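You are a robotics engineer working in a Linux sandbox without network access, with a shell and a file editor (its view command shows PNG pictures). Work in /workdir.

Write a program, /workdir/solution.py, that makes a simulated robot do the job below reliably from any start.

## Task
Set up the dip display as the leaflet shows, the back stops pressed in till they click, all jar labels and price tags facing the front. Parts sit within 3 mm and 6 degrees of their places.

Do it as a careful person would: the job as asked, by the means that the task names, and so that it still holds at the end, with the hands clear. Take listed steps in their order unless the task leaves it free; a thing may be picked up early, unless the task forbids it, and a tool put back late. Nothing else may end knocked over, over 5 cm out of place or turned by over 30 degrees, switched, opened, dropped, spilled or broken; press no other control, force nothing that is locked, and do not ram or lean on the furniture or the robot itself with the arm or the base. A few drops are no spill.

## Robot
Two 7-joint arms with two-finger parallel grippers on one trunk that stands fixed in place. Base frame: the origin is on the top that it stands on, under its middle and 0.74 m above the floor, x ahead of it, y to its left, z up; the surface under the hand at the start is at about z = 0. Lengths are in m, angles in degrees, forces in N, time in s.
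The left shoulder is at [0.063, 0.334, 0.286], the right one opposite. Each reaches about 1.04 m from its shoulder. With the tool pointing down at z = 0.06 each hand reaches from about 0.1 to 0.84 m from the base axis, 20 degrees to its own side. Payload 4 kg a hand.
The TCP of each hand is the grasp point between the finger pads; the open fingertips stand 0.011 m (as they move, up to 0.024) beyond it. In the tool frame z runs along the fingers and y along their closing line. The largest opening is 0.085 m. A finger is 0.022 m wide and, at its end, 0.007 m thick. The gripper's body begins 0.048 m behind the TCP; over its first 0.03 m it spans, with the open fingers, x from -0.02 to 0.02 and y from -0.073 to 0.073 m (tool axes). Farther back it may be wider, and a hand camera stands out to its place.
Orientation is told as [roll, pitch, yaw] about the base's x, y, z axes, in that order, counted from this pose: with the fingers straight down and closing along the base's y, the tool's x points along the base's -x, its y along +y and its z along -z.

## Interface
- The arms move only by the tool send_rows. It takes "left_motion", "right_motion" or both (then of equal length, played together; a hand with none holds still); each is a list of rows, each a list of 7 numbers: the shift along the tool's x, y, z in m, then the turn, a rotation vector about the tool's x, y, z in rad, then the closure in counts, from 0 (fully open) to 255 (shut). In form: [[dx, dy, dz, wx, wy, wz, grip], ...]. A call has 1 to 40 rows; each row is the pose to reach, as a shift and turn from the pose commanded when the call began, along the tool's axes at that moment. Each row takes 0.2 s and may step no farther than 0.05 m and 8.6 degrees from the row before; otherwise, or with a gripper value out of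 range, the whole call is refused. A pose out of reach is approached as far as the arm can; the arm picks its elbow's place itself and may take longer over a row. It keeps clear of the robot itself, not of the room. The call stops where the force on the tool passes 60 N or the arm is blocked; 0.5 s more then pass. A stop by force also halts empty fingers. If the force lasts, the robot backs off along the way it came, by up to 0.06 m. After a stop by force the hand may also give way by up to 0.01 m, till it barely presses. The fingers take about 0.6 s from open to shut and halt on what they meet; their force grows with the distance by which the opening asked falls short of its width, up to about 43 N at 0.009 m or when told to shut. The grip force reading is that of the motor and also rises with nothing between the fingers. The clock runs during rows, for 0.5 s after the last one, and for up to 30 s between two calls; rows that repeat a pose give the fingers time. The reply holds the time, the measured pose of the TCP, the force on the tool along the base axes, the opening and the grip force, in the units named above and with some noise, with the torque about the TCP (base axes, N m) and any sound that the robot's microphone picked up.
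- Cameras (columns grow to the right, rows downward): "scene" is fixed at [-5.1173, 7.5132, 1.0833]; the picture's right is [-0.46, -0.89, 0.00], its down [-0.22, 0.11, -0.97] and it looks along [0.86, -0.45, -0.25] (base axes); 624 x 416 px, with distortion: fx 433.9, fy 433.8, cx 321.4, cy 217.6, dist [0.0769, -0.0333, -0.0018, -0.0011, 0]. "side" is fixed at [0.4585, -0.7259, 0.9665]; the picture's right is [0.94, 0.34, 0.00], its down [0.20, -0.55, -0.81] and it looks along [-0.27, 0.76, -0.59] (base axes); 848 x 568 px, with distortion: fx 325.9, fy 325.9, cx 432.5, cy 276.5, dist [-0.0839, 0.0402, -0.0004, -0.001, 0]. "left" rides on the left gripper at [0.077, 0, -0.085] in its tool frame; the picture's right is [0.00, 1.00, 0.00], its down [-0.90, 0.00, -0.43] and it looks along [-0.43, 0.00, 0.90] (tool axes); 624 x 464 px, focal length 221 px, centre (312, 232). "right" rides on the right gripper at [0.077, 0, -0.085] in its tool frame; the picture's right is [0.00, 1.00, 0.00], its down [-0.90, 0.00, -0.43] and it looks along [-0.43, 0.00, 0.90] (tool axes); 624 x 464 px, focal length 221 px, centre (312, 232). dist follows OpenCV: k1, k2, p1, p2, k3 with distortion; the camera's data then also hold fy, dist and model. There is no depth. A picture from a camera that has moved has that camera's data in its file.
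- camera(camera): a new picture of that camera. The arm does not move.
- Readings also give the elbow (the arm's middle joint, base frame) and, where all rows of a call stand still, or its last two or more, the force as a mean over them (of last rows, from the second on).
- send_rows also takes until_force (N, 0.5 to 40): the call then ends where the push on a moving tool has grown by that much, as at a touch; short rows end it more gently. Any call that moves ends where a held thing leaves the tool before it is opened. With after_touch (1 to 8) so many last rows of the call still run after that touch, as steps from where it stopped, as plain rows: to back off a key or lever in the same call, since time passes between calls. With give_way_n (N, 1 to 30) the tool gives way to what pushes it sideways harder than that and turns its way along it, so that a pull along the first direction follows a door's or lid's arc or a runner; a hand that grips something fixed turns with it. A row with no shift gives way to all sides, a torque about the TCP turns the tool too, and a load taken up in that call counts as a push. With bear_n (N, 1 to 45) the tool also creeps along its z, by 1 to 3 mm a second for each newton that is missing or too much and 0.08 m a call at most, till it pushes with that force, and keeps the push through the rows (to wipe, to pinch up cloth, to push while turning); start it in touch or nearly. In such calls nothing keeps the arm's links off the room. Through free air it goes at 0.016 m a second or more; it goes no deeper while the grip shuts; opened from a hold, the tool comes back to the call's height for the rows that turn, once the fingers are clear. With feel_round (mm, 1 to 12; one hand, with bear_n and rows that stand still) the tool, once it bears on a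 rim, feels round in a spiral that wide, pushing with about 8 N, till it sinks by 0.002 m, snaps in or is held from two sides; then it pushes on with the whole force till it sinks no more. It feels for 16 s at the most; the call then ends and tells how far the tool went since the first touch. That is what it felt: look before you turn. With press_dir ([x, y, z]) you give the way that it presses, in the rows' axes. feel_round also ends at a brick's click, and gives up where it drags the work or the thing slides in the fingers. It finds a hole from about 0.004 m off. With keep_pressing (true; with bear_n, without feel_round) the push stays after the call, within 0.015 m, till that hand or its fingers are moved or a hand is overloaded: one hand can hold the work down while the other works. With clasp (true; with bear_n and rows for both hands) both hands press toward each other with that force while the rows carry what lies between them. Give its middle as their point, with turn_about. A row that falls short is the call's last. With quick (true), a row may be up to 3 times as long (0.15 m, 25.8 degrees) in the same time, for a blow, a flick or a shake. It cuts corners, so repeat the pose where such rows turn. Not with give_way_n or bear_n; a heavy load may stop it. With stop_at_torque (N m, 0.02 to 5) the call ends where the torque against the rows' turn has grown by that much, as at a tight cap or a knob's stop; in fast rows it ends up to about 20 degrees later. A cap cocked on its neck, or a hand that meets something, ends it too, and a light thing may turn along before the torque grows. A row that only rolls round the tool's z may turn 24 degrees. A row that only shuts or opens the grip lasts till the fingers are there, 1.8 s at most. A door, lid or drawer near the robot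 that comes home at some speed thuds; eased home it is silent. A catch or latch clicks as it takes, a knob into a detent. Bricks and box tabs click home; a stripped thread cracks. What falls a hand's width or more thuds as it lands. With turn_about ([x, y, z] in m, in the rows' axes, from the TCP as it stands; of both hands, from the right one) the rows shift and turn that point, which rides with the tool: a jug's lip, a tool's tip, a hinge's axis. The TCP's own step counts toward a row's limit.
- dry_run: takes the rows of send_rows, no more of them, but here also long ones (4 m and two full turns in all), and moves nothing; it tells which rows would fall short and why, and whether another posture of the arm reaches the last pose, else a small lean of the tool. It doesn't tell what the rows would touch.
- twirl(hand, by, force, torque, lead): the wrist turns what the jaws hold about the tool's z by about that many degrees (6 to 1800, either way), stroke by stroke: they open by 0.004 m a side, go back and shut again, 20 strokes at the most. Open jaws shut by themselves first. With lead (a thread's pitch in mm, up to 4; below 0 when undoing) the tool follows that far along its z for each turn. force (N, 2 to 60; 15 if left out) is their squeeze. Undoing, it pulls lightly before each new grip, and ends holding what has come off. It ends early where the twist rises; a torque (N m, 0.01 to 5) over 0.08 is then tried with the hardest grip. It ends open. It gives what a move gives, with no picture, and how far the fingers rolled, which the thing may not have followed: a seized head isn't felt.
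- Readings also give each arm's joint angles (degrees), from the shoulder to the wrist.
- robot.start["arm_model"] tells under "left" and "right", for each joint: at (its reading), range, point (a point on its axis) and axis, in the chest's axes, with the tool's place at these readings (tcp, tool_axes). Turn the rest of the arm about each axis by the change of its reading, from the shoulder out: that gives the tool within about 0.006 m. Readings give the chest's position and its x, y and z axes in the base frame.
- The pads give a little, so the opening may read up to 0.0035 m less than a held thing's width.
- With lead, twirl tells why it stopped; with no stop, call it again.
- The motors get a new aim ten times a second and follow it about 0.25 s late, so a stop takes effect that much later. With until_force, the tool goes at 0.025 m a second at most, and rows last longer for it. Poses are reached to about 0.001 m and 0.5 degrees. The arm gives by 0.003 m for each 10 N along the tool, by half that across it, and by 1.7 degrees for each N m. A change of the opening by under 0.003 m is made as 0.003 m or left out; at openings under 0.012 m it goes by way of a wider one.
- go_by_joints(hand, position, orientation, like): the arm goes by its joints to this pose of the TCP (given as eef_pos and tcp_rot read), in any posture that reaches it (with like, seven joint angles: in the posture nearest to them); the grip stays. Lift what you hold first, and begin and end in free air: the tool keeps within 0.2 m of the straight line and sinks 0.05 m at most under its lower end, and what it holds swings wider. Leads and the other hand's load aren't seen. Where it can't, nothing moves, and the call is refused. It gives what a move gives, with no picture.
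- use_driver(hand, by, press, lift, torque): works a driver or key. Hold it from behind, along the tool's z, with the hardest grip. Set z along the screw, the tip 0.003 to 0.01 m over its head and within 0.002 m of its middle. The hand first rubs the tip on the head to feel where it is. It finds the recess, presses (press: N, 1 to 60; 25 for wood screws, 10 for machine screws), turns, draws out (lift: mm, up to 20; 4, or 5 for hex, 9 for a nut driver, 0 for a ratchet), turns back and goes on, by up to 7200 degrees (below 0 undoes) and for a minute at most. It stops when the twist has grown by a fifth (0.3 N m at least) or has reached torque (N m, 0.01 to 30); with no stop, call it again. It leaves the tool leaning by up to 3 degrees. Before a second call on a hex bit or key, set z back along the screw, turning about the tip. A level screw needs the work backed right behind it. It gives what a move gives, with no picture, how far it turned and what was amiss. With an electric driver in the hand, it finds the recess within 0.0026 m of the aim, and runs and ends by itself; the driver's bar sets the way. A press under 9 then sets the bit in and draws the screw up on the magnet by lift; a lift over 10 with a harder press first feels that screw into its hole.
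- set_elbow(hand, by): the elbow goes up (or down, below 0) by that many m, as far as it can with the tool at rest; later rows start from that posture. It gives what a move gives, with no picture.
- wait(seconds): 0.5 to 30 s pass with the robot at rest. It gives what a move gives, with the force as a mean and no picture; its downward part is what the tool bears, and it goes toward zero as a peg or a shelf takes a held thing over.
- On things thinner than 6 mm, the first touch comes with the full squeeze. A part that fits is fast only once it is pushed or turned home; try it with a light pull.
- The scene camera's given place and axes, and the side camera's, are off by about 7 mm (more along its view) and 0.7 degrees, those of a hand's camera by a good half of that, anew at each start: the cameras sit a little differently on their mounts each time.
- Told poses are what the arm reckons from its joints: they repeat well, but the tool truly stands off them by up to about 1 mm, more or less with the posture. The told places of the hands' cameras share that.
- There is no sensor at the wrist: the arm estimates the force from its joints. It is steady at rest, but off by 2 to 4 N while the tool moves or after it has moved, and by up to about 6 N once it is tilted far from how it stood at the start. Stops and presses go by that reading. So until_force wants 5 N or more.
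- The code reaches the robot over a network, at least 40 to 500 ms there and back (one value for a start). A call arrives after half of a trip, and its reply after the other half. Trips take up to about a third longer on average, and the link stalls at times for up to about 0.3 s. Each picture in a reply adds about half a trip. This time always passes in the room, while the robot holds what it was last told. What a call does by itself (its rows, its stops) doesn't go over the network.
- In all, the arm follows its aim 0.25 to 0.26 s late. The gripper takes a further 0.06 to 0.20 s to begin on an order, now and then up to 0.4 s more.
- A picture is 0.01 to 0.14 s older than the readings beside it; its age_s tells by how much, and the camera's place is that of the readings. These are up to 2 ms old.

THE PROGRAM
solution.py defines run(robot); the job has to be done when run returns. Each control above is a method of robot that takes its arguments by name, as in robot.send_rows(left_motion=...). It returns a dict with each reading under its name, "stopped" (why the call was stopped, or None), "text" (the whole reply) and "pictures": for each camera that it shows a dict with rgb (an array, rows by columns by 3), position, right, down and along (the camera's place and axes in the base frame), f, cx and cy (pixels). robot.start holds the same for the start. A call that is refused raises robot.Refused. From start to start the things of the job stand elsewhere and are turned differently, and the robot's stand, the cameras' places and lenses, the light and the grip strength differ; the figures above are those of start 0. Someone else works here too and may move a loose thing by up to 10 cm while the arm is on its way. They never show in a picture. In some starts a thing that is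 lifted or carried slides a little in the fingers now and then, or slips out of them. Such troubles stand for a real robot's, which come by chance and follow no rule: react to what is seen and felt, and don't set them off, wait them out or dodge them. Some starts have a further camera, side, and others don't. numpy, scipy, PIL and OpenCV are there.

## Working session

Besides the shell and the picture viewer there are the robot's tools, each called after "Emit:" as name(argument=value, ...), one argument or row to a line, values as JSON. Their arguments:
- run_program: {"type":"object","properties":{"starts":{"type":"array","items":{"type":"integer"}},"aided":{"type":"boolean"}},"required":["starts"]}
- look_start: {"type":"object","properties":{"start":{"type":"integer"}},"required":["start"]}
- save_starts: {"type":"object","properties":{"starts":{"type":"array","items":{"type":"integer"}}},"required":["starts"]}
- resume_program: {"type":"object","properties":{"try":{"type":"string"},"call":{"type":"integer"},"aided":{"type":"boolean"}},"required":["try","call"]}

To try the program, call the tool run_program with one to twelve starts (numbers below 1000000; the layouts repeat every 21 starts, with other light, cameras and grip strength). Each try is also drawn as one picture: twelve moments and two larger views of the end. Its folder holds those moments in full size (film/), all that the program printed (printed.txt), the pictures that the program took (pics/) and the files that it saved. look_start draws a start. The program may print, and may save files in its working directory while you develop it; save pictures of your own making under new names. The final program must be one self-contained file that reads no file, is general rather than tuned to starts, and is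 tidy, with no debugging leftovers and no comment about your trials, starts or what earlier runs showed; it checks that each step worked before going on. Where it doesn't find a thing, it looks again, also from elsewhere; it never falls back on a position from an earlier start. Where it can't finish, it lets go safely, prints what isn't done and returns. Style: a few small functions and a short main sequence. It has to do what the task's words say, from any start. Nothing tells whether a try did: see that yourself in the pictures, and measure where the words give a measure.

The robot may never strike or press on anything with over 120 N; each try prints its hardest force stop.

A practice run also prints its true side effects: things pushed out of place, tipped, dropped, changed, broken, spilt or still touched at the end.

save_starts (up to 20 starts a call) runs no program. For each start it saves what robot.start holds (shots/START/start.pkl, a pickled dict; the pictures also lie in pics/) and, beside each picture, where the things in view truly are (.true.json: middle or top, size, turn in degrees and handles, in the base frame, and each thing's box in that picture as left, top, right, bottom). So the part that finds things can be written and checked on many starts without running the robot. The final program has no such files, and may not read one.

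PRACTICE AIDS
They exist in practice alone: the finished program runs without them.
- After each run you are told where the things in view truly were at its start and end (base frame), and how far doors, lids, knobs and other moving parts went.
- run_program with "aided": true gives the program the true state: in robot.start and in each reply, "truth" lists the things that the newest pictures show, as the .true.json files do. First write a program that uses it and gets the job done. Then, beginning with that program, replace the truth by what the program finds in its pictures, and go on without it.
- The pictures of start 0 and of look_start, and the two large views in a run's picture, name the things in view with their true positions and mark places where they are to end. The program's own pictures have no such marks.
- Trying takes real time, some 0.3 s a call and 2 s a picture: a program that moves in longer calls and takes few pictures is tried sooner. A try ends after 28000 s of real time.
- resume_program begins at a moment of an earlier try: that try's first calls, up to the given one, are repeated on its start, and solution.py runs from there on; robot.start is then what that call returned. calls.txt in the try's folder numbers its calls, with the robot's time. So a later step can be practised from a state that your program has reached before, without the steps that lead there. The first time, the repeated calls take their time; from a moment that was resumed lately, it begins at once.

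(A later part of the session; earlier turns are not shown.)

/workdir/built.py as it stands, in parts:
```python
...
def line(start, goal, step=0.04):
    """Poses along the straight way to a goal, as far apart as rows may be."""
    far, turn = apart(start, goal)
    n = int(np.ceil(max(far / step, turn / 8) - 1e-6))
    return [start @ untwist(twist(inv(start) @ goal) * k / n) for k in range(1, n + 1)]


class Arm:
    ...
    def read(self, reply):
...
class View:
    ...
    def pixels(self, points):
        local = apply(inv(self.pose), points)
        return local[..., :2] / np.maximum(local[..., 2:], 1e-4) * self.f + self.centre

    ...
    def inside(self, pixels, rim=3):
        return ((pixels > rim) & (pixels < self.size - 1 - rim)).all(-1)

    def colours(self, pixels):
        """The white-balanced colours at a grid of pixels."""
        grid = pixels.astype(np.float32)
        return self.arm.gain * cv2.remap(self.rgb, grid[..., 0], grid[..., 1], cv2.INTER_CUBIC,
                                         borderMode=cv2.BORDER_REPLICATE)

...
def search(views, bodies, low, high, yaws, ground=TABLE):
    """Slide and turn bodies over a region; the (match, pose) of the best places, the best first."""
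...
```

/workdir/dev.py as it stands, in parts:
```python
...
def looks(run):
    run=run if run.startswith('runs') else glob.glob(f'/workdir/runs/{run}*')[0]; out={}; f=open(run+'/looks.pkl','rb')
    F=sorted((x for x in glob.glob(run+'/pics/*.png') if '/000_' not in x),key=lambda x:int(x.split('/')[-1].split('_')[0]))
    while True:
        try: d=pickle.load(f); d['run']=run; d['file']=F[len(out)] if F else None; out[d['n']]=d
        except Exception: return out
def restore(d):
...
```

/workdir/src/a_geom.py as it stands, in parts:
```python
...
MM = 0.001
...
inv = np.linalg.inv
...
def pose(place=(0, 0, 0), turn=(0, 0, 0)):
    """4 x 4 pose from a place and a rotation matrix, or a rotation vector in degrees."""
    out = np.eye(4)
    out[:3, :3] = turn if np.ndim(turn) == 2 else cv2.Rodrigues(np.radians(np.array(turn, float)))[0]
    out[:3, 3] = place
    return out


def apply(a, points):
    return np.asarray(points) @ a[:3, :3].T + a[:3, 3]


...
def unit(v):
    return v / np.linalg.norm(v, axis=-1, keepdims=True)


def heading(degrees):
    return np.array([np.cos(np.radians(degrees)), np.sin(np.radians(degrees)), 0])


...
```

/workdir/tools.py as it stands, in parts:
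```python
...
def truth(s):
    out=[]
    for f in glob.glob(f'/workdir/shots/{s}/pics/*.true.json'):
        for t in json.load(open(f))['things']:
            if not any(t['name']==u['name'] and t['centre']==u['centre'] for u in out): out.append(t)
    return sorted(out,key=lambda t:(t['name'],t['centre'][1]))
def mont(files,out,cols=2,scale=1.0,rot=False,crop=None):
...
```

```bash
cd /workdir && grep -A1 "@@" runs/021_start45/log.txt | grep "@@\|look" | sed 's/.*true-est/   TE/; s/@@ //' | awk '/TE/{print p, $0; p=""; next}{if(p)print p; p=$0}END{print p}' | sed 's/  */ /g; s/probe//' | cut -c1-330 | sed 's/|| .*TE/|| TE/' | cut -c1-250; grep -A14 "feel_round" runs/021_start45/texts.txt | head -22 | cut -c1-400
```

```text
divider (0, 0)  [0.3 0.2 1.6] [0.7 1.8 1.9] -> end [0.3 0.2 1.6] [0.7 1.8 1.9] t 2 TE [-0.3 0.7 -0. ] yaw -0.3 tilt 0
divider (1, 0)  [0.7 0.1 3.2] [-2.4 1.7 1.5] -> end [0.7 0.1 3.2] [-2.4 1.7 1.5] t 1 TE [-0.5 0.5 0.1] yaw 0.2 tilt 0
divider (-1, 0)  [-0.2 0.4 2.3] [-0.2 0.6 1.3] -> end [-0.2 0.4 2.3] [-0.2 0.6 1.3] t 1 TE [-1. 0.8 -0.5] yaw -0.2 tilt 0
divider (0, 1.5)  [-0.4 1.5 12.3] [0.2 1.1 0.4] -> end [-0.3 -0.4 -0.3] [-0.1 0.6 1.9] t 9 stopped in row 3 (left hand): it sank and bears again, or is held from two sides; the commanded pose is now the measured one || TE [-0.7 0.8 0.6] yaw -0.4 tilt
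divider (0, -1.5)  [ 0.4 -1.9 11.6] [0.9 1.7 2.6] -> end [-0. -0. -0.7] [ 0.9 -0.1 0.2] t 5 stopped in row 3 (left hand): it sank and bears again, or is held from two sides; the commanded pose is now the measured one || TE [-0.3 1.1 0. ] yaw 0.1 tilt
divider (2.5, 0)  [ 3.6 -0.7 11.5] [1.4 1.5 1.6] -> end [-0.4 0.4 -0.8] [1.6 1.1 2.1] t 7 stopped in row 3 (left hand): it sank and bears again, or is held from two sides; the commanded pose is now the measured one || TE [-1.2 1.1 0.3] yaw 0.1 tilt 0
divider (-2.5, 0)  [-0.1 0.8 2. ] [ 0. -0.4 0.6] -> end [-0.1 0.8 2. ] [ 0. -0.4 0.6] t 2 TE [-0.2 0.4 -0. ] yaw 0.1 tilt 0
divider (0, 3)  [ 0.9 2.9 11.2] [0.2 1.2 2.2] -> end [-0.5 0.1 -1.1] [0.5 0.8 1.4] t 7 stopped in row 3 (left hand): it sank and bears again, or is held from two sides; the commanded pose is now the measured one || TE [-1.2 0.7 0.4] yaw 0.0 tilt 0
divider (0, -3)  [ 0.6 -2.9 11. ] [0.1 0.4 1.8] -> end [-0.3 0.2 -1.2] [0.8 1.6 1.2] t 7 stopped in row 3 (left hand): it sank and bears again, or is held from two sides; the commanded pose is now the measured one || TE [-0.5 0.8 1.1] yaw 0.0 tilt 0
divider (2.5, 2.5)  [ 2.7 2.2 10.6] [1. 0.7 1.2] -> end [-0.5 0.5 -1.4] [0.6 0.7 1.7] t 7 stopped in row 3 (left hand): it sank and bears again, or is held from two sides; the commanded pose is now the measured one || TE [-0.7 0.6 2. ] yaw 0.1 tilt 0
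divider (-2.5, -2.5)  [-2.8 -2.6 10.5] [0.5 1.6 2. ] -> end [-0.8 -0.3 -1.8] [1.7 0.6 0.9] t 8 stopped in row 3 (left hand): it sank and bears again, or is held from two sides; the commanded pose is now the measured one || TE [-1. 1.1 1.7] yaw 0.1 ti
stop (0, 0)  [0.6 0. 2.1] [3.5 1.4 3.3] -> end [0.6 0. 2.1] [3.5 1.4 3.3] t 1 TE [-1.2 0.9 -0.7] yaw 0.1 tilt 0
stop (1, 0)  [0.8 0.2 2. ] [0.3 0.5 2.3] -> end [0.8 0.2 2. ] [0.3 0.5 2.3] t 1 TE [-1.3 0.8 -0.3] yaw 0.1 tilt 0
stop (-1, 0)  [0.2 0.1 5.4] [0.8 0.3 0.4] -> end [0.2 0.1 5.4] [0.8 0.3 0.4] t 2 TE [-1.3 1.3 -0.7] yaw -0.4 tilt 0
stop (0, 1.5)  [0.4 1.1 2.5] [ 2.9 -0.5 0.8] -> end [0.4 1.1 2.5] [ 2.9 -0.5 0.8] t 2 TE [-1.1 0.5 -0.9] yaw 0.1 tilt 0
stop (0, -1.5)  [-0. -1.1 11.7] [1.2 0.7 0.6] -> end [0.5 0. 1.8] [ 2.3 -0.1 3.1] t 5 stopped in row 3 (left hand): it sank and bears again, or is held from two sides; the commanded pose is now the measured one || TE [-1.2 1.1 -1.3] yaw 0.0 tilt 0
stop (2.5, 0)  [ 3.6 -0.4 12.5] [1.1 1.9 1.6] -> end [0.9 0.5 1.8] [1.7 1.1 2.7] t 8 stopped in row 3 (left hand): it sank and bears again, or is held from two sides; the commanded pose is now the measured one || TE [-1.2 0.8 -0.1] yaw -0.1 tilt 0
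stop (-2.5, 0)  [-3.2 -0.8 12.5] [0.5 1. 2.3] -> end [ 0.3 -0.4 2. ] [0.6 1.3 1.3] t 7 stopped in row 3 (left hand): it sank and bears again, or is held from two sides; the commanded pose is now the measured one || TE [-1.7 0.3 -1. ] yaw -0.3 tilt 1
stop (0, 3)  [-0.4 3.6 12.2] [0.8 1. 0.8] -> end [0.4 0.7 1.6] [1.2 1.7 3.2] t 6 stopped in row 3 (left hand): it sank and bears again, or is held from two sides; the commanded pose is now the measured one || TE [-0.9 0.5 -0.2] yaw 0.1 tilt 0
stop (0, -3)  [ 0.5 -2.8 12.2] [0.5 0.4 2. ] -> end [1.6 0.5 1.5] [0.5 1.5 2.7] t 8 stopped in row 3 (left hand): it sank and bears again, or is held from two sides; the commanded pose is now the measured one || TE [-1.6 0.5 -0.3] yaw -0.3 tilt 0
stop (2.5, 2.5)  [ 2.5 2.9 11.9] [ 1. -0.2 2.8] -> end [0.3 0.7 1.4] [0.3 0.6 2.7] t 7 stopped in row 3 (left hand): it sank and bears again, or is held from two sides; the commanded pose is now the measured one || TE [-0.9 0.7 0.3] yaw -0.4 tilt 0
stop (-2.5, -2.5)  [-1.7 -3.3 12. ] [0.4 0.9 2. ] -> end [1.5 0.1 1.2] [0.1 1.8 2.2] t 8 stopped in row 3 (left hand): it sank and bears again, or is held from two sides; the commanded pose is now the measured one || TE [-1.7 1.3 0.1] yaw 0.3 tilt 0
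fence (0, 0)  [0.1 0.1 2.7] [-1. -0.6 1.5] -> end [0.1 0.1 2.7] [-1. -0.6 1.5] t 2 TE [0.2 1.8 0.7] yaw 0.1 tilt 0
fence (1, 0)  [ 1.1 0.1 13.8] [ 0.2 -1.3 1.9] -> end [-0.3 -0.5 -0.3] [-0.4 0.2 2.5] t 5 stopped in row 3 (left hand): it sank and bears again, or is held from two sides; the commanded pose is now the measured one || TE [0.9 0.9 0.1] yaw 0.0 tilt 0
fence (-1, 0)  [-0.5 -0.7 2. ] [ 2.2 -2.1 2.5] -> end [-0.5 -0.7 2. ] [ 2.2 -2.1 2.5] t 2 TE [0.4 1.2 0.6] yaw 0.6 tilt 0
fence (0, 1.5)  [-0.2 0.3 2.8] [-0.2 -4.2 4.9] -> end [-0.2 0.3 2.8] [-0.2 -4.2 4.9] t 1 TE [-0. 1.2 2.4] yaw 0.0 tilt 2
fence (0, -1.5)  [-0.3 -0.9 2.4] [ 0.5 -0.1 1.7] -> end [-0.3 -0.9 2.4] [ 0.5 -0.1 1.7] t 2 TE [1.1 1.2 2.7] yaw 0.1 tilt 2
fence (2.5, 0)  [ 3.1 -0.1 14.3] [ 0.9 -1.6 1.3] -> end [-0.1 1.2 1.5] [0.7 0.3 2.7] t 7 stopped in row 3 (left hand): it sank and bears again, or is held from two sides; the commanded pose is now the measured one || TE [0.4 1.6 2.4] yaw 0.0 tilt 4
fence (-2.5, 0)  [-2.5 0.5 14.1] [ 0.6 -0.5 1.2] -> end [-0.7 1.5 1.5] [-0.1 -0.3 1.7] t 6 stopped in row 3 (left hand): it sank and bears again, or is held from two sides; the commanded pose is now the measured one || TE [0.4 0.7 2.4] yaw 0.1 tilt 4
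fence (0, 3)  [-0.4 1.8 3.2] [ 0.1 -3.6 4.1] -> end [-0.4 1.8 3.2] [ 0.1 -3.6 4.1] t 2 TE [0.6 1.8 2.9] yaw 0.1 tilt 2
fence (0, -3)  [-0.2 -1.7 11.8] [0.4 3.3 2.2] -> end [ 0.2 -0. -0.4] [0. 0.2 1.6] t 5 stopped in row 3 (left hand): it sank and bears again, or is held from two sides; the commanded pose is now the measured one || TE [0.5 1.1 3.2] yaw 0.1 tilt 0
fence (2.5, 2.5)  [ 2. 2.1 14.4] [-0.7 -0.1 2.6] -> end [0.1 1.5 1.2] [0.5 0.5 3.6] t 7 stopped in row 3 (left hand): it sank and bears again, or is held from two sides; the commanded pose is now the measured one || TE [-0.1 0.7 2.5] yaw 0.0 tilt 4
fence (-2.5, -2.5)  [-2.3 -3. 14. ] [ 0.2 -0.4 2.9] -> end [-0.4 -0.3 -0.5] [ 0. -1.8 2.4] t 6 stopped in row 3 (left hand): it sank and bears again, or is held from two sides; the commanded pose is now the measured one || TE [-0.3 0.9 2.2] yaw 0.1 t
tag (0, 0)  [-0.4 0.5 1.2] [ 0.5 -1.8 1.4] -> end [-0.4 0.5 1.2] [ 0.5 -1.8 1.4] t 1 TE [ 0.1 -1. 0.3] yaw 0.2 tilt 1
tag (1, 0)  [0.1 0.9 2.6] [-2.9 -0.4 1.6] -> end [0.1 0.9 2.6] [-2.9 -0.4 1.6] t 1 TE [ 0.6 -0.8 0.2] yaw 0.1 tilt 1
tag (-1, 0)  [-0.3 0.4 1.8] [-1. -0.9 0.8] -> end [-0.3 0.4 1.8] [-1. -0.9 0.8] t 1 TE [ 0.3 -0.5 -0.2] yaw 0.1 tilt 1
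tag (0, 1.5)  [-0.1 1.5 1.9] [-0.9 -1.7 0.9] -> end [-0.1 1.5 1.9] [-0.9 -1.7 0.9] t 1 TE [-0.1 -0.3 -0.1] yaw 0.1 tilt 1
tag (0, -1.5)  [-0.4 -1.1 10.6] [-1.6 -2.2 0.4] -> end [-0.8 0.8 1. ] [ 0.1 -0.4 3.7] t 7 stopped in row 3 (right hand): it sank and bears again, or is held from two sides; the commanded pose is now the measured one || TE [-0.2 -0.7 -0. ] yaw 0.1 til
tag (2.5, 0)  [ 2.9 0.3 10.8] [-2.3 -3.4 1.5] -> end [0.8 0.5 0.8] [-1.6 -4.4 2.4] t 6 stopped in row 3 (right hand): it sank and bears again, or is held from two sides; the commanded pose is now the measured one || TE [ 0. -1.3 -0.3] yaw 0.1 tilt 0
tag (-2.5, 0)  [-2.9 -0.4 10.9] [-0.8 -2.4 -0.1] -> end [0.8 0.5 0.6] [-0.2 -0.2 1. ] t 8 stopped in row 3 (right hand): it sank and bears again, or is held from two sides; the commanded pose is now the measured one || TE [-0.4 -1.1 0.5] yaw -0.2 til
tag (0, 3)  [ 0.2 4. 10.7] [ 0.1 -1.2 3. ] -> end [2.1 0.8 0.5] [-2.4 -1.1 0.4] t 10 stopped in row 3 (right hand): it sank and bears again, or is held from two sides; the commanded pose is now the measured one || TE [-0.5 -0.7 0.6] yaw 0.4 tilt 2
tag (0, -3)  [ 0.2 -2.8 10.5] [ 0.1 -1.2 1.8] -> end [-0.9 1.1 0.8] [-1.1 -2.3 3. ] t 8 stopped in row 3 (right hand): it sank and bears again, or is held from two sides; the commanded pose is now the measured one || TE [ 0.4 -1. -0. ] yaw 0.1 tilt 1
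tag (2.5, 2.5)  [ 3.2 2.7 10.5] [-1.4 -2.8 2.3] -> end [-0.7 1.5 0.5] [ 0.6 -2.6 1.4] t 7 stopped in row 3 (right hand): it sank and bears again, or is held from two sides; the commanded pose is now the measured one || TE [-0.2 -1.2 0.7] yaw -0.2 til
tag (-2.5, -2.5)  [-2.4 -2.1 10.8] [-0.8 -1.8 -0.2] -> end [0.8 1.1 0.7] [-1.2 -1.1 0.5] t 8 stopped in row 3 (right hand): it sank and bears again, or is held from two sides; the commanded pose is now the measured one || TE [-0.3 -0.4 0.3] yaw -0.1 
flag (0, 0)  [ 0.4 -0.2 16.6] [0.2 0.2 2.3] -> end [-1.5 3.5 2.7] [-0.2 0.3 2.2] t 10 stopped in row 3 (left hand): it sank and bears again, or is held from two sides; the commanded pose is now the measured one || TE [-0.3 -0.8 -2.4] yaw 0.1 tilt 1
flag (1, 0)  [ 0.5 0.7 16.3] [-0.8 1.3 2.5] -> end [-0.2 4.7 2.3] [ 0.1 -0.7 2.5] t 12 stopped in row 3 (left hand): it sank and bears again, or is held from two sides; the commanded pose is now the measured one || TE [-0.3 -1.8 -1.9] yaw 0.3 tilt 1
flag (-1, 0)  [-0.5 0.5 16.3] [ 0.5 -0.9 2.1] -> end [0.9 4. 2.1] [ 0.3 -0.2 1.8] t 11 stopped in row 3 (left hand): it sank and bears again, or is held from two sides; the commanded pose is now the measured one || TE [-0.7 -1.1 -2.5] yaw 0.4 tilt 1
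flag (0, 1.5)  [ 0. 2.4 16.3] [ 0.8 -0.8 2.3] -> end [-0.8 -3.5 1.7] [-0.1 4.7 7.1] t 19 || TE [-0.1 0.1 -1. ] yaw 0.2 tilt 1
flag (0, -1.5)  [-0.1 -1.3 2. ] [ 0.6 -0.2 2.3] -> end [-0.1 -1.3 2. ] [ 0.6 -0.2 2.3] t 2 TE [-0.3 0.8 -0.8] yaw 0.3 tilt 1
flag (2.5, 0)  [ 2.1 0.1 15.5] [1.2 0.1 2.3] -> end [-3.5 0.8 1.4] [0.4 0.3 2.5] t 11 stopped in row 3 (left hand): it sank and bears again, or is held from two sides; the commanded pose is now the measured one || TE [ 0. 0.1 -1. ] yaw 0.2 tilt 1
flag (-2.5, 0)  [-1.7 -0.2 15.1] [ 1.5 -0.3 2.6] -> end [-1.4 1. 1.3] [1. 0.3 2. ] t 6 stopped in row 3 (left hand): it sank and bears again, or is held from two sides; the commanded pose is now the measured one || TE [-0.3 -0.1 -1.2] yaw 0.2 tilt 0
flag (0, 3)  [ 0.8 3.5 15.2] [ 1.1 -0.2 1.1] -> end [-0.6 1. 1.1] [0.9 0.8 1.1] t 6 stopped in row 3 (left hand): it sank and bears again, or is held from two sides; the commanded pose is now the measured one || TE [-0.2 0.6 -0.5] yaw -0.1 tilt 0
flag (0, -3)  [ 0.2 -3.4 15.3] [ 0.4 -0.5 1.2] -> end [1.3 0. 1.2] [0.2 0.6 2. ] t 11 stopped in row 3 (left hand): it sank and bears again, or is held from two sides; the commanded pose is now the measured one || TE [-0.4 -0.2 -0.9] yaw -0.0 tilt 1
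flag (2.5, 2.5)  [ 3.1 2.8 15. ] [1.2 0.1 2. ] -> end [-1.3 2.2 0.8] [0.4 0.1 2.5] t 14 stopped in row 3 (left hand): it sank and bears again, or is held from two sides; the commanded pose is now the measured one || TE [-0.5 0.2 -0.4] yaw 0.1 tilt 0
flag (-2.5, -2.5)  [-1.6 -2.7 14.8] [0.4 0.6 1.4] -> end [-0.4 0.4 1. ] [1.1 0.8 1.8] t 8 stopped in row 3 (left hand): it sank and bears again, or is held from two sides; the commanded pose is now the measured one || TE [ 0.2 -0.4 -0.9] yaw -0.0 til

--- 118 send_rows [('left_motion', 3), ('bear_n', 9), ('feel_round', 5), ('press_dir', 3)]
t: 186.7
left_eef_pos: [0.2927, 0.1644, 0.054]
left_tcp_rot: [-1.2, -10.0, 179.8]
left_ft_force: [-0.1, 0.6, 1.9]
left_mean force: [0.09, -1.2, 7.08]
left_torque: [-0.03, -0.02, -0.03]
left_finger_gap: 0.004
left_grip_force: 40.8
left_joint angles: [35.6, 30.3, 6.4, 127.1, -13.2, 32.7, -17.7]
left_elbow: [0.237, 0.2101, 0.649]
right_eef_pos: [0.1835, -0.6686, 0.3403]
right_tcp_rot: [0.0, -0.2, 110.1]
right_ft_force: [-1.6, -1.5, 0.0]
right_mean force: [-1.59, -1.55, -0.01]
--
--- 125 send_rows [('left_motion', 3), ('bear_n', 9), ('feel_round', 5), ('press_dir', 3)]
t: 196.2
left_eef_pos: [0.293, 0.1648, 0.0536]
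left_tcp_rot: [-0.1, -9.9, 180.0]
left_ft_force: [0.9, -0.1, 0.2]
left_mean force: [0.76, 1.2, 6.26]
```

```bash
cd /workdir && cat > t45.py <<'EOF'
import re,glob,pickle
from dev import *
for r in sorted(glob.glob('runs/0[12]*')):
    try: L=open(r+'/log.txt').read().split('\n')
    except: continue
    part=None; out=[]; n=0
    for i,l in enumerate(L):
        m=re.search(r'> pick #(\d+) t=(\d+) \w+ ([a-z ]+)@',l)
        if m: part=m[3]; n+=1; z0=None
        m=re.search(r't=(\d+) send_rows \w+ 10 \[ *(\S+) +(\S+) +([\d.]+) *\]',l)
        if m and part and z0 is None: z0=(int(m[1]),*map(float,m.groups()[1:]))
        m=re.search(r't=(\d+) send_rows \w+ +\S* ?\[ *(\S+) +(\S+) +([\d.]+) *\].*left the tool',l)
        if m and z0: out.append(f'OUT {part} dt{int(m[1])-z0[0]} dz{float(m[4])-z0[3]:.0f} dxy{np.hypot(float(m[2])-z0[1],float(m[3])-z0[2]):.0f}')
        m=re.search(r'\(put\).*?([a-z ]+)\* true-est \[ *(\S+) +(\S+) +(\S+) *\] yaw (\S+) tilt (\d+)',l)
        if m and float(m[4])<-2: out.append(f'slide{m[1]} {m[4]} t{m[6]}')
    print(r[5:],n,out)
for r in ('020_start26','018_start45','021_start45','020_start22'):
    L=looks(r); s=[]
    for n,d in L.items():
        for t in d['truth']:
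            if 'flag' in t['name']:
                v=(tuple(t['centre']),t['tilt'])
                if not s or s[-1][1:]!=v: s.append((n,*v))
    print(r,s[:14])
EOF
OMP_NUM_THREADS=1 python t45.py
```

```text
010_start21 2 []
010_start23 5 []
012_start21 1 []
012_start22 7 []
012_start23 4 ['slide divider -8. t1']
012_start26 9 ['slide stop -20. t0', 'slide stop -20.3 t0']
012_start28 1 []
013_start21 4 ['slide divider -4.4 t0']
013_start23 6 ['slide stop -48.3 t0']
013_start26 15 ['slide stop -48.8 t0', 'slide stop -48.6 t0']
013_start28 2 ['slide divider -6.3 t0']
016_start21 8 ['slide divider -5.8 t0', 'slide divider -2.5 t0', 'slide divider -4.3 t0', 'slide stop -2.4 t3', 'slide stop -47.2 t0', 'slide stop -47.2 t0', 'slide fence -4.3 t4']
016_start22 16 ['slide stop -49.6 t0', 'slide stop -2.8 t7', 'slide fence -3.7 t0']
016_start23 13 ['slide divider -6.6 t0', 'slide stop -47.6 t0', 'slide stop -46.4 t0']
016_start28 9 ['slide stop -47.8 t0', 'slide fence -7.9 t0']
017_start21 23 ['slide stop -47.8 t0', 'slide stop -47.5 t0', 'OUT red jar dt7 dz25 dxy1', 'slide green jar -2.4 t0', 'slide red tag -2.4 t7', 'slide flag -12.1 t3']
017_start22 20 ['slide stop -49.5 t0', 'slide stop -47.3 t0', 'slide fence -3.5 t1']
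017_start24 23 ['slide divider -3.3 t1', 'slide divider -23.5 t1', 'slide stop -47.8 t0', 'slide stop -47.8 t0']
017_start25 19 ['slide stop -47.8 t0']
017_start27 21 ['slide stop -47.7 t0', 'slide stop -47. t0', 'slide fence -2.5 t0', 'slide yellow tag -2.8 t1']
017_start28 20 ['slide divider -6.5 t0', 'slide stop -48.8 t0', 'slide stop -48.1 t0', 'OUT yellow jar dt10 dz124 dxy1', 'OUT red jar dt10 dz158 dxy1']
018_start22 20 ['OUT yellow jar dt6 dz25 dxy1', 'slide green jar -4. t0', 'slide red jar -11.4 t5', 'OUT green tag dt14 dz57 dxy1']
018_start26 9 ['slide stop -48. t0']
018_start45 18 ['slide stop -47.8 t0', 'slide stop -49.3 t0']
020_start22 23 ['OUT red jar dt6 dz25 dxy1', 'OUT yellow jar dt7 dz123 dxy1', 'slide green tag -3.6 t1', 'slide red tag -4.4 t6']
020_start26 19 ['slide stop -48.5 t0']
021_start45 5 ['slide flag -2.7 t0', 'slide flag -2.4 t1', 'slide flag -2.5 t1']
020_start26 [(11, (0.156, -0.163, 0.083), 1), (623, (0.156, -0.163, 0.083), 2), (703, (0.156, -0.162, 0.083), 2), (761, (0.32, 0.251, 0.141), 0), (783, (0.321, 0.252, 0.142), 1), (801, (0.345, 0.36, 0.027), 108)]
018_start45 [(11, (0.229, -0.246, 0.083), 1), (625, (0.229, -0.245, 0.083), 2), (716, (0.371, 0.199, 0.143), 0), (728, (0.37, 0.2, 0.084), 0)]
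021_start45 [(11, (0.229, -0.246, 0.083), 1), (553, (0.229, -0.246, 0.083), 2), (565, (0.37, 0.199, 0.139), 0), (572, (0.37, 0.201, 0.101), 1), (579, (0.37, 0.201, 0.102), 1), (586, (0.371, 0.202, 0.101), 1), (593, (0.37, 0.194, 0.1), 1), (599, (0.371, 0.198, 0.103), 1), (606, (0.369, 0.199, 0.102), 1), (613, (0.37, 0.198, 0.102), 0), (620, (0.37, 0.2, 0.103), 0), (627, (0.371, 0.199, 0.103), 1), (634, (0.37, 0.2, 0.103), 0), (641, (0.371, 0.199, 0.102), 1)]
020_start22 [(12, (0.159, -0.675, 0.083), 1), (658, (0.159, -0.675, 0.083), 2), (928, (0.321, -0.252, 0.142), 0), (947, (0.32, -0.25, 0.084), 0)]
```

```bash
cd /workdir && cat > t46.py <<'EOF'
import re
from dev import *
for r in ('017_start21','017_start28','018_start22','020_start22'):
    L=looks(r); T=open(glob.glob('runs/'+r)[0]+'/log.txt').read().split('\n'); part=None
    for l in T:
        m=re.search(r'> pick #(\d+) t=(\d+) \w+ ([a-z ]+)@\[ *(\S+) +(\S+)',l)
        if m: part=m[3]; p=np.array([float(m[4]),float(m[5])])/1000
        m=re.search(r'#(\d+) t=.*left the tool',l)
        if m:
            n=[k for k in L if k>int(m[1])][:2]; c,k=part.split()
            C=[t for j in n for t in L[j]['truth'] if c in t['name'] and k in t['name']]
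            t=min(C,key=lambda t:np.linalg.norm(t['centre'][:2]-p)); print(r,part,p,n,t['centre'],t['tilt'],t['yaw'])
print([t for t in truth(3) if 'jar' in t['name']][0])
EOF
OMP_NUM_THREADS=1 python t46.py; grep -B22 -A16 "left the tool" runs/020_start22/texts.txt | grep "^---\|^t:\|right_eef\|right_finger\|right_ft\|sound\|heard\|thud\|left the" | cut -c1-140
```

```text
017_start21 red jar [ 0.3357 -0.1949] [356, 360] [0.342, -0.199, 0.037] 0 -130.0
017_start28 yellow jar [ 0.3448 -0.491 ] [496, 501] [0.345, -0.492, 0.037] 0 -65.0
017_start28 red jar [ 0.501  -0.4381] [523, 527] [0.448, -0.385, 0.027] 90 44.0
018_start22 yellow jar [ 0.3884 -0.4265] [439, 444] [0.388, -0.427, 0.037] 0 -86.0
018_start22 green tag [0.36 0.24] [733, 737] [0.36, 0.24, 0.021] 0 -30.0
020_start22 red jar [ 0.2845 -0.5452] [468, 473] [0.285, -0.546, 0.037] 0 -133.0
020_start22 yellow jar [ 0.2682 -0.6425] [574, 579] [0.287, -0.667, 0.037] 0 -73.0
{'name': 'green chive dip jar', 'centre': [0.42, -0.095, 0.037], 'size': [0.054, 0.054, 0.074], 'yaw': -130.0, 'tilt': 0, 'foot_top_z': [0.0, 0.074]}
--- 462 send_rows [('right_motion', 4)]
t: 613.6
right_eef_pos: [0.2869, -0.5461, 0.106]
right_ft_force: [1.1, 2.1, -1.7]
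right_finger_gap: 0.0337
stopped in row 4 (right hand): the held thing left the tool; the commanded pose is now the measured one
--- 463 dry_run [('right_motion', 8)]
--- 464 send_rows [('right_motion', 1)]
t: 614.9
right_eef_pos: [0.2863, -0.5456, 0.1262]
right_ft_force: [-0.6, 0.4, -1.1]
--- 569 send_rows [('right_motion', 3)]
t: 784.3
right_eef_pos: [0.2722, -0.638, 0.2052]
right_ft_force: [1.3, -0.1, -2.0]
right_finger_gap: 0.0
stopped in row 3 (right hand): the held thing left the tool; the commanded pose is now the measured one
--- 570 dry_run [('right_motion', 7)]
--- 571 send_rows [('right_motion', 2)]
t: 786.5
right_eef_pos: [0.2722, -0.638, 0.2052]
right_ft_force: [0.9, 0.0, -1.6]
```

```bash
cd /workdir && cat > t47.py <<'EOF'
from dev import *
ims=[]
for r in ('020_start26','021_start45','020_start22'):
    L=looks(r)
    best={}
    for n,d in L.items():
        T=[t for t in d['truth'] if 'flag' in t['name'] and t['tilt']<5]
        if not T or d['held'] is not None: continue
        v,W,_=restore(d); c=np.array(T[0]['centre'])+Z*0.047; nrm=heading(T[0]['yaw']+90); s=v.pose[:3,3]-c
        u=v.pixels(c)
        if not v.inside(u,40): continue
        f=nrm@unit(s); q=abs(f)/np.linalg.norm(s)**2
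        if q>best.get(f>0,(0,))[0]: best[f>0]=(q,n,u,v)
    for k in (False,True):
        if k in best:
            q,n,u,v=best[k]; im=cv2.getRectSubPix(v.rgb[...,::-1].clip(0,255).astype('u1').copy(),(110,110),tuple(map(float,u))); im=cv2.resize(im,None,fx=2.5,fy=2.5,interpolation=cv2.INTER_CUBIC)
            cv2.putText(im,'back' if k else 'front',(5,20),0,0.7,(255,0,255),2); ims.append(im)
mont(ims,'m1.png',3)
EOF
OMP_NUM_THREADS=1 python t47.py
```

```text
(no output)
```

View /workdir/m1.png

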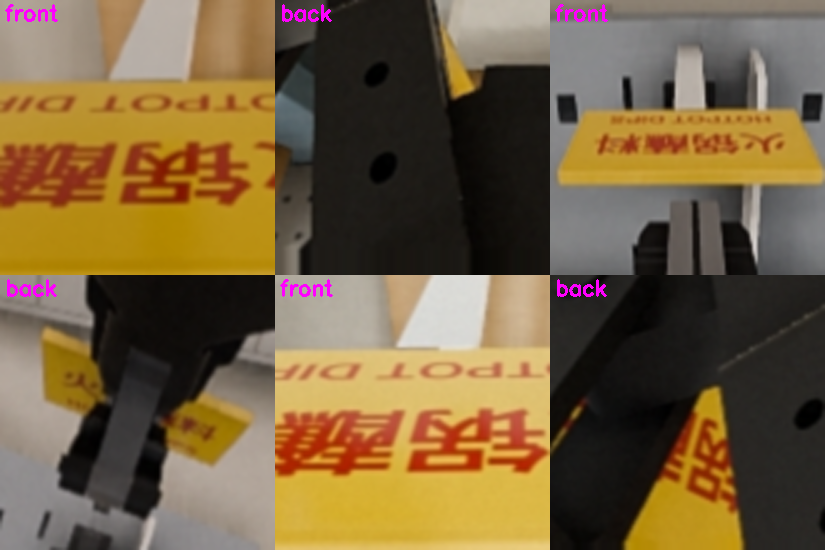

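```bash
cd /workdir && cat > t48.py <<'EOF'
from dev import *
ims=[]
for r in ('020_start22','020_start26','021_start45','018_start22'):
    L=looks(r); C=[]
    for n,d in L.items():
        for t in d['truth']:
            if 'price tag' in t['name'] and t['tilt']<2 and (d['held'] is None or True):
                c=np.array(t['centre']); P=pose(c-Z*0.021,Z*(t['yaw']+90)); T=d['told']@d['mount']; s=T[:3,3]-c
                q=(-P[:3,0]@unit(s))/np.linalg.norm(s); loc=apply(inv(T),c)
                if abs(loc[0]/loc[2])<1.1 and -0.9<loc[1]/loc[2]<0.25: C.append((q*(2 if c[2]<0.023 or c[2]>0.03 else 1),n,P,t['name']))
    for q,n,P,name in sorted(C,key=lambda c:-c[0])[:3]:
        v,W,_=restore(L[n]); yy,zz=np.meshgrid(np.arange(35,-35,-.25),np.arange(49,-7,-.25))
        im=v.colours(v.pixels(apply(P,np.stack([0*yy-4.5,yy,zz],-1)*MM)))[...,::-1].clip(0,255).astype('u1').copy()
        cv2.rectangle(im,(28,28),(252,196),(255,0,255),1)
        for z in range(0,43,6): cv2.line(im,(0,196-4*z),(12,196-4*z),(255,0,255),1)
        ims.append(im)
mont(ims,'m1.png',4)
EOF
OMP_NUM_THREADS=1 python t48.py
```

```text
(no output)
```

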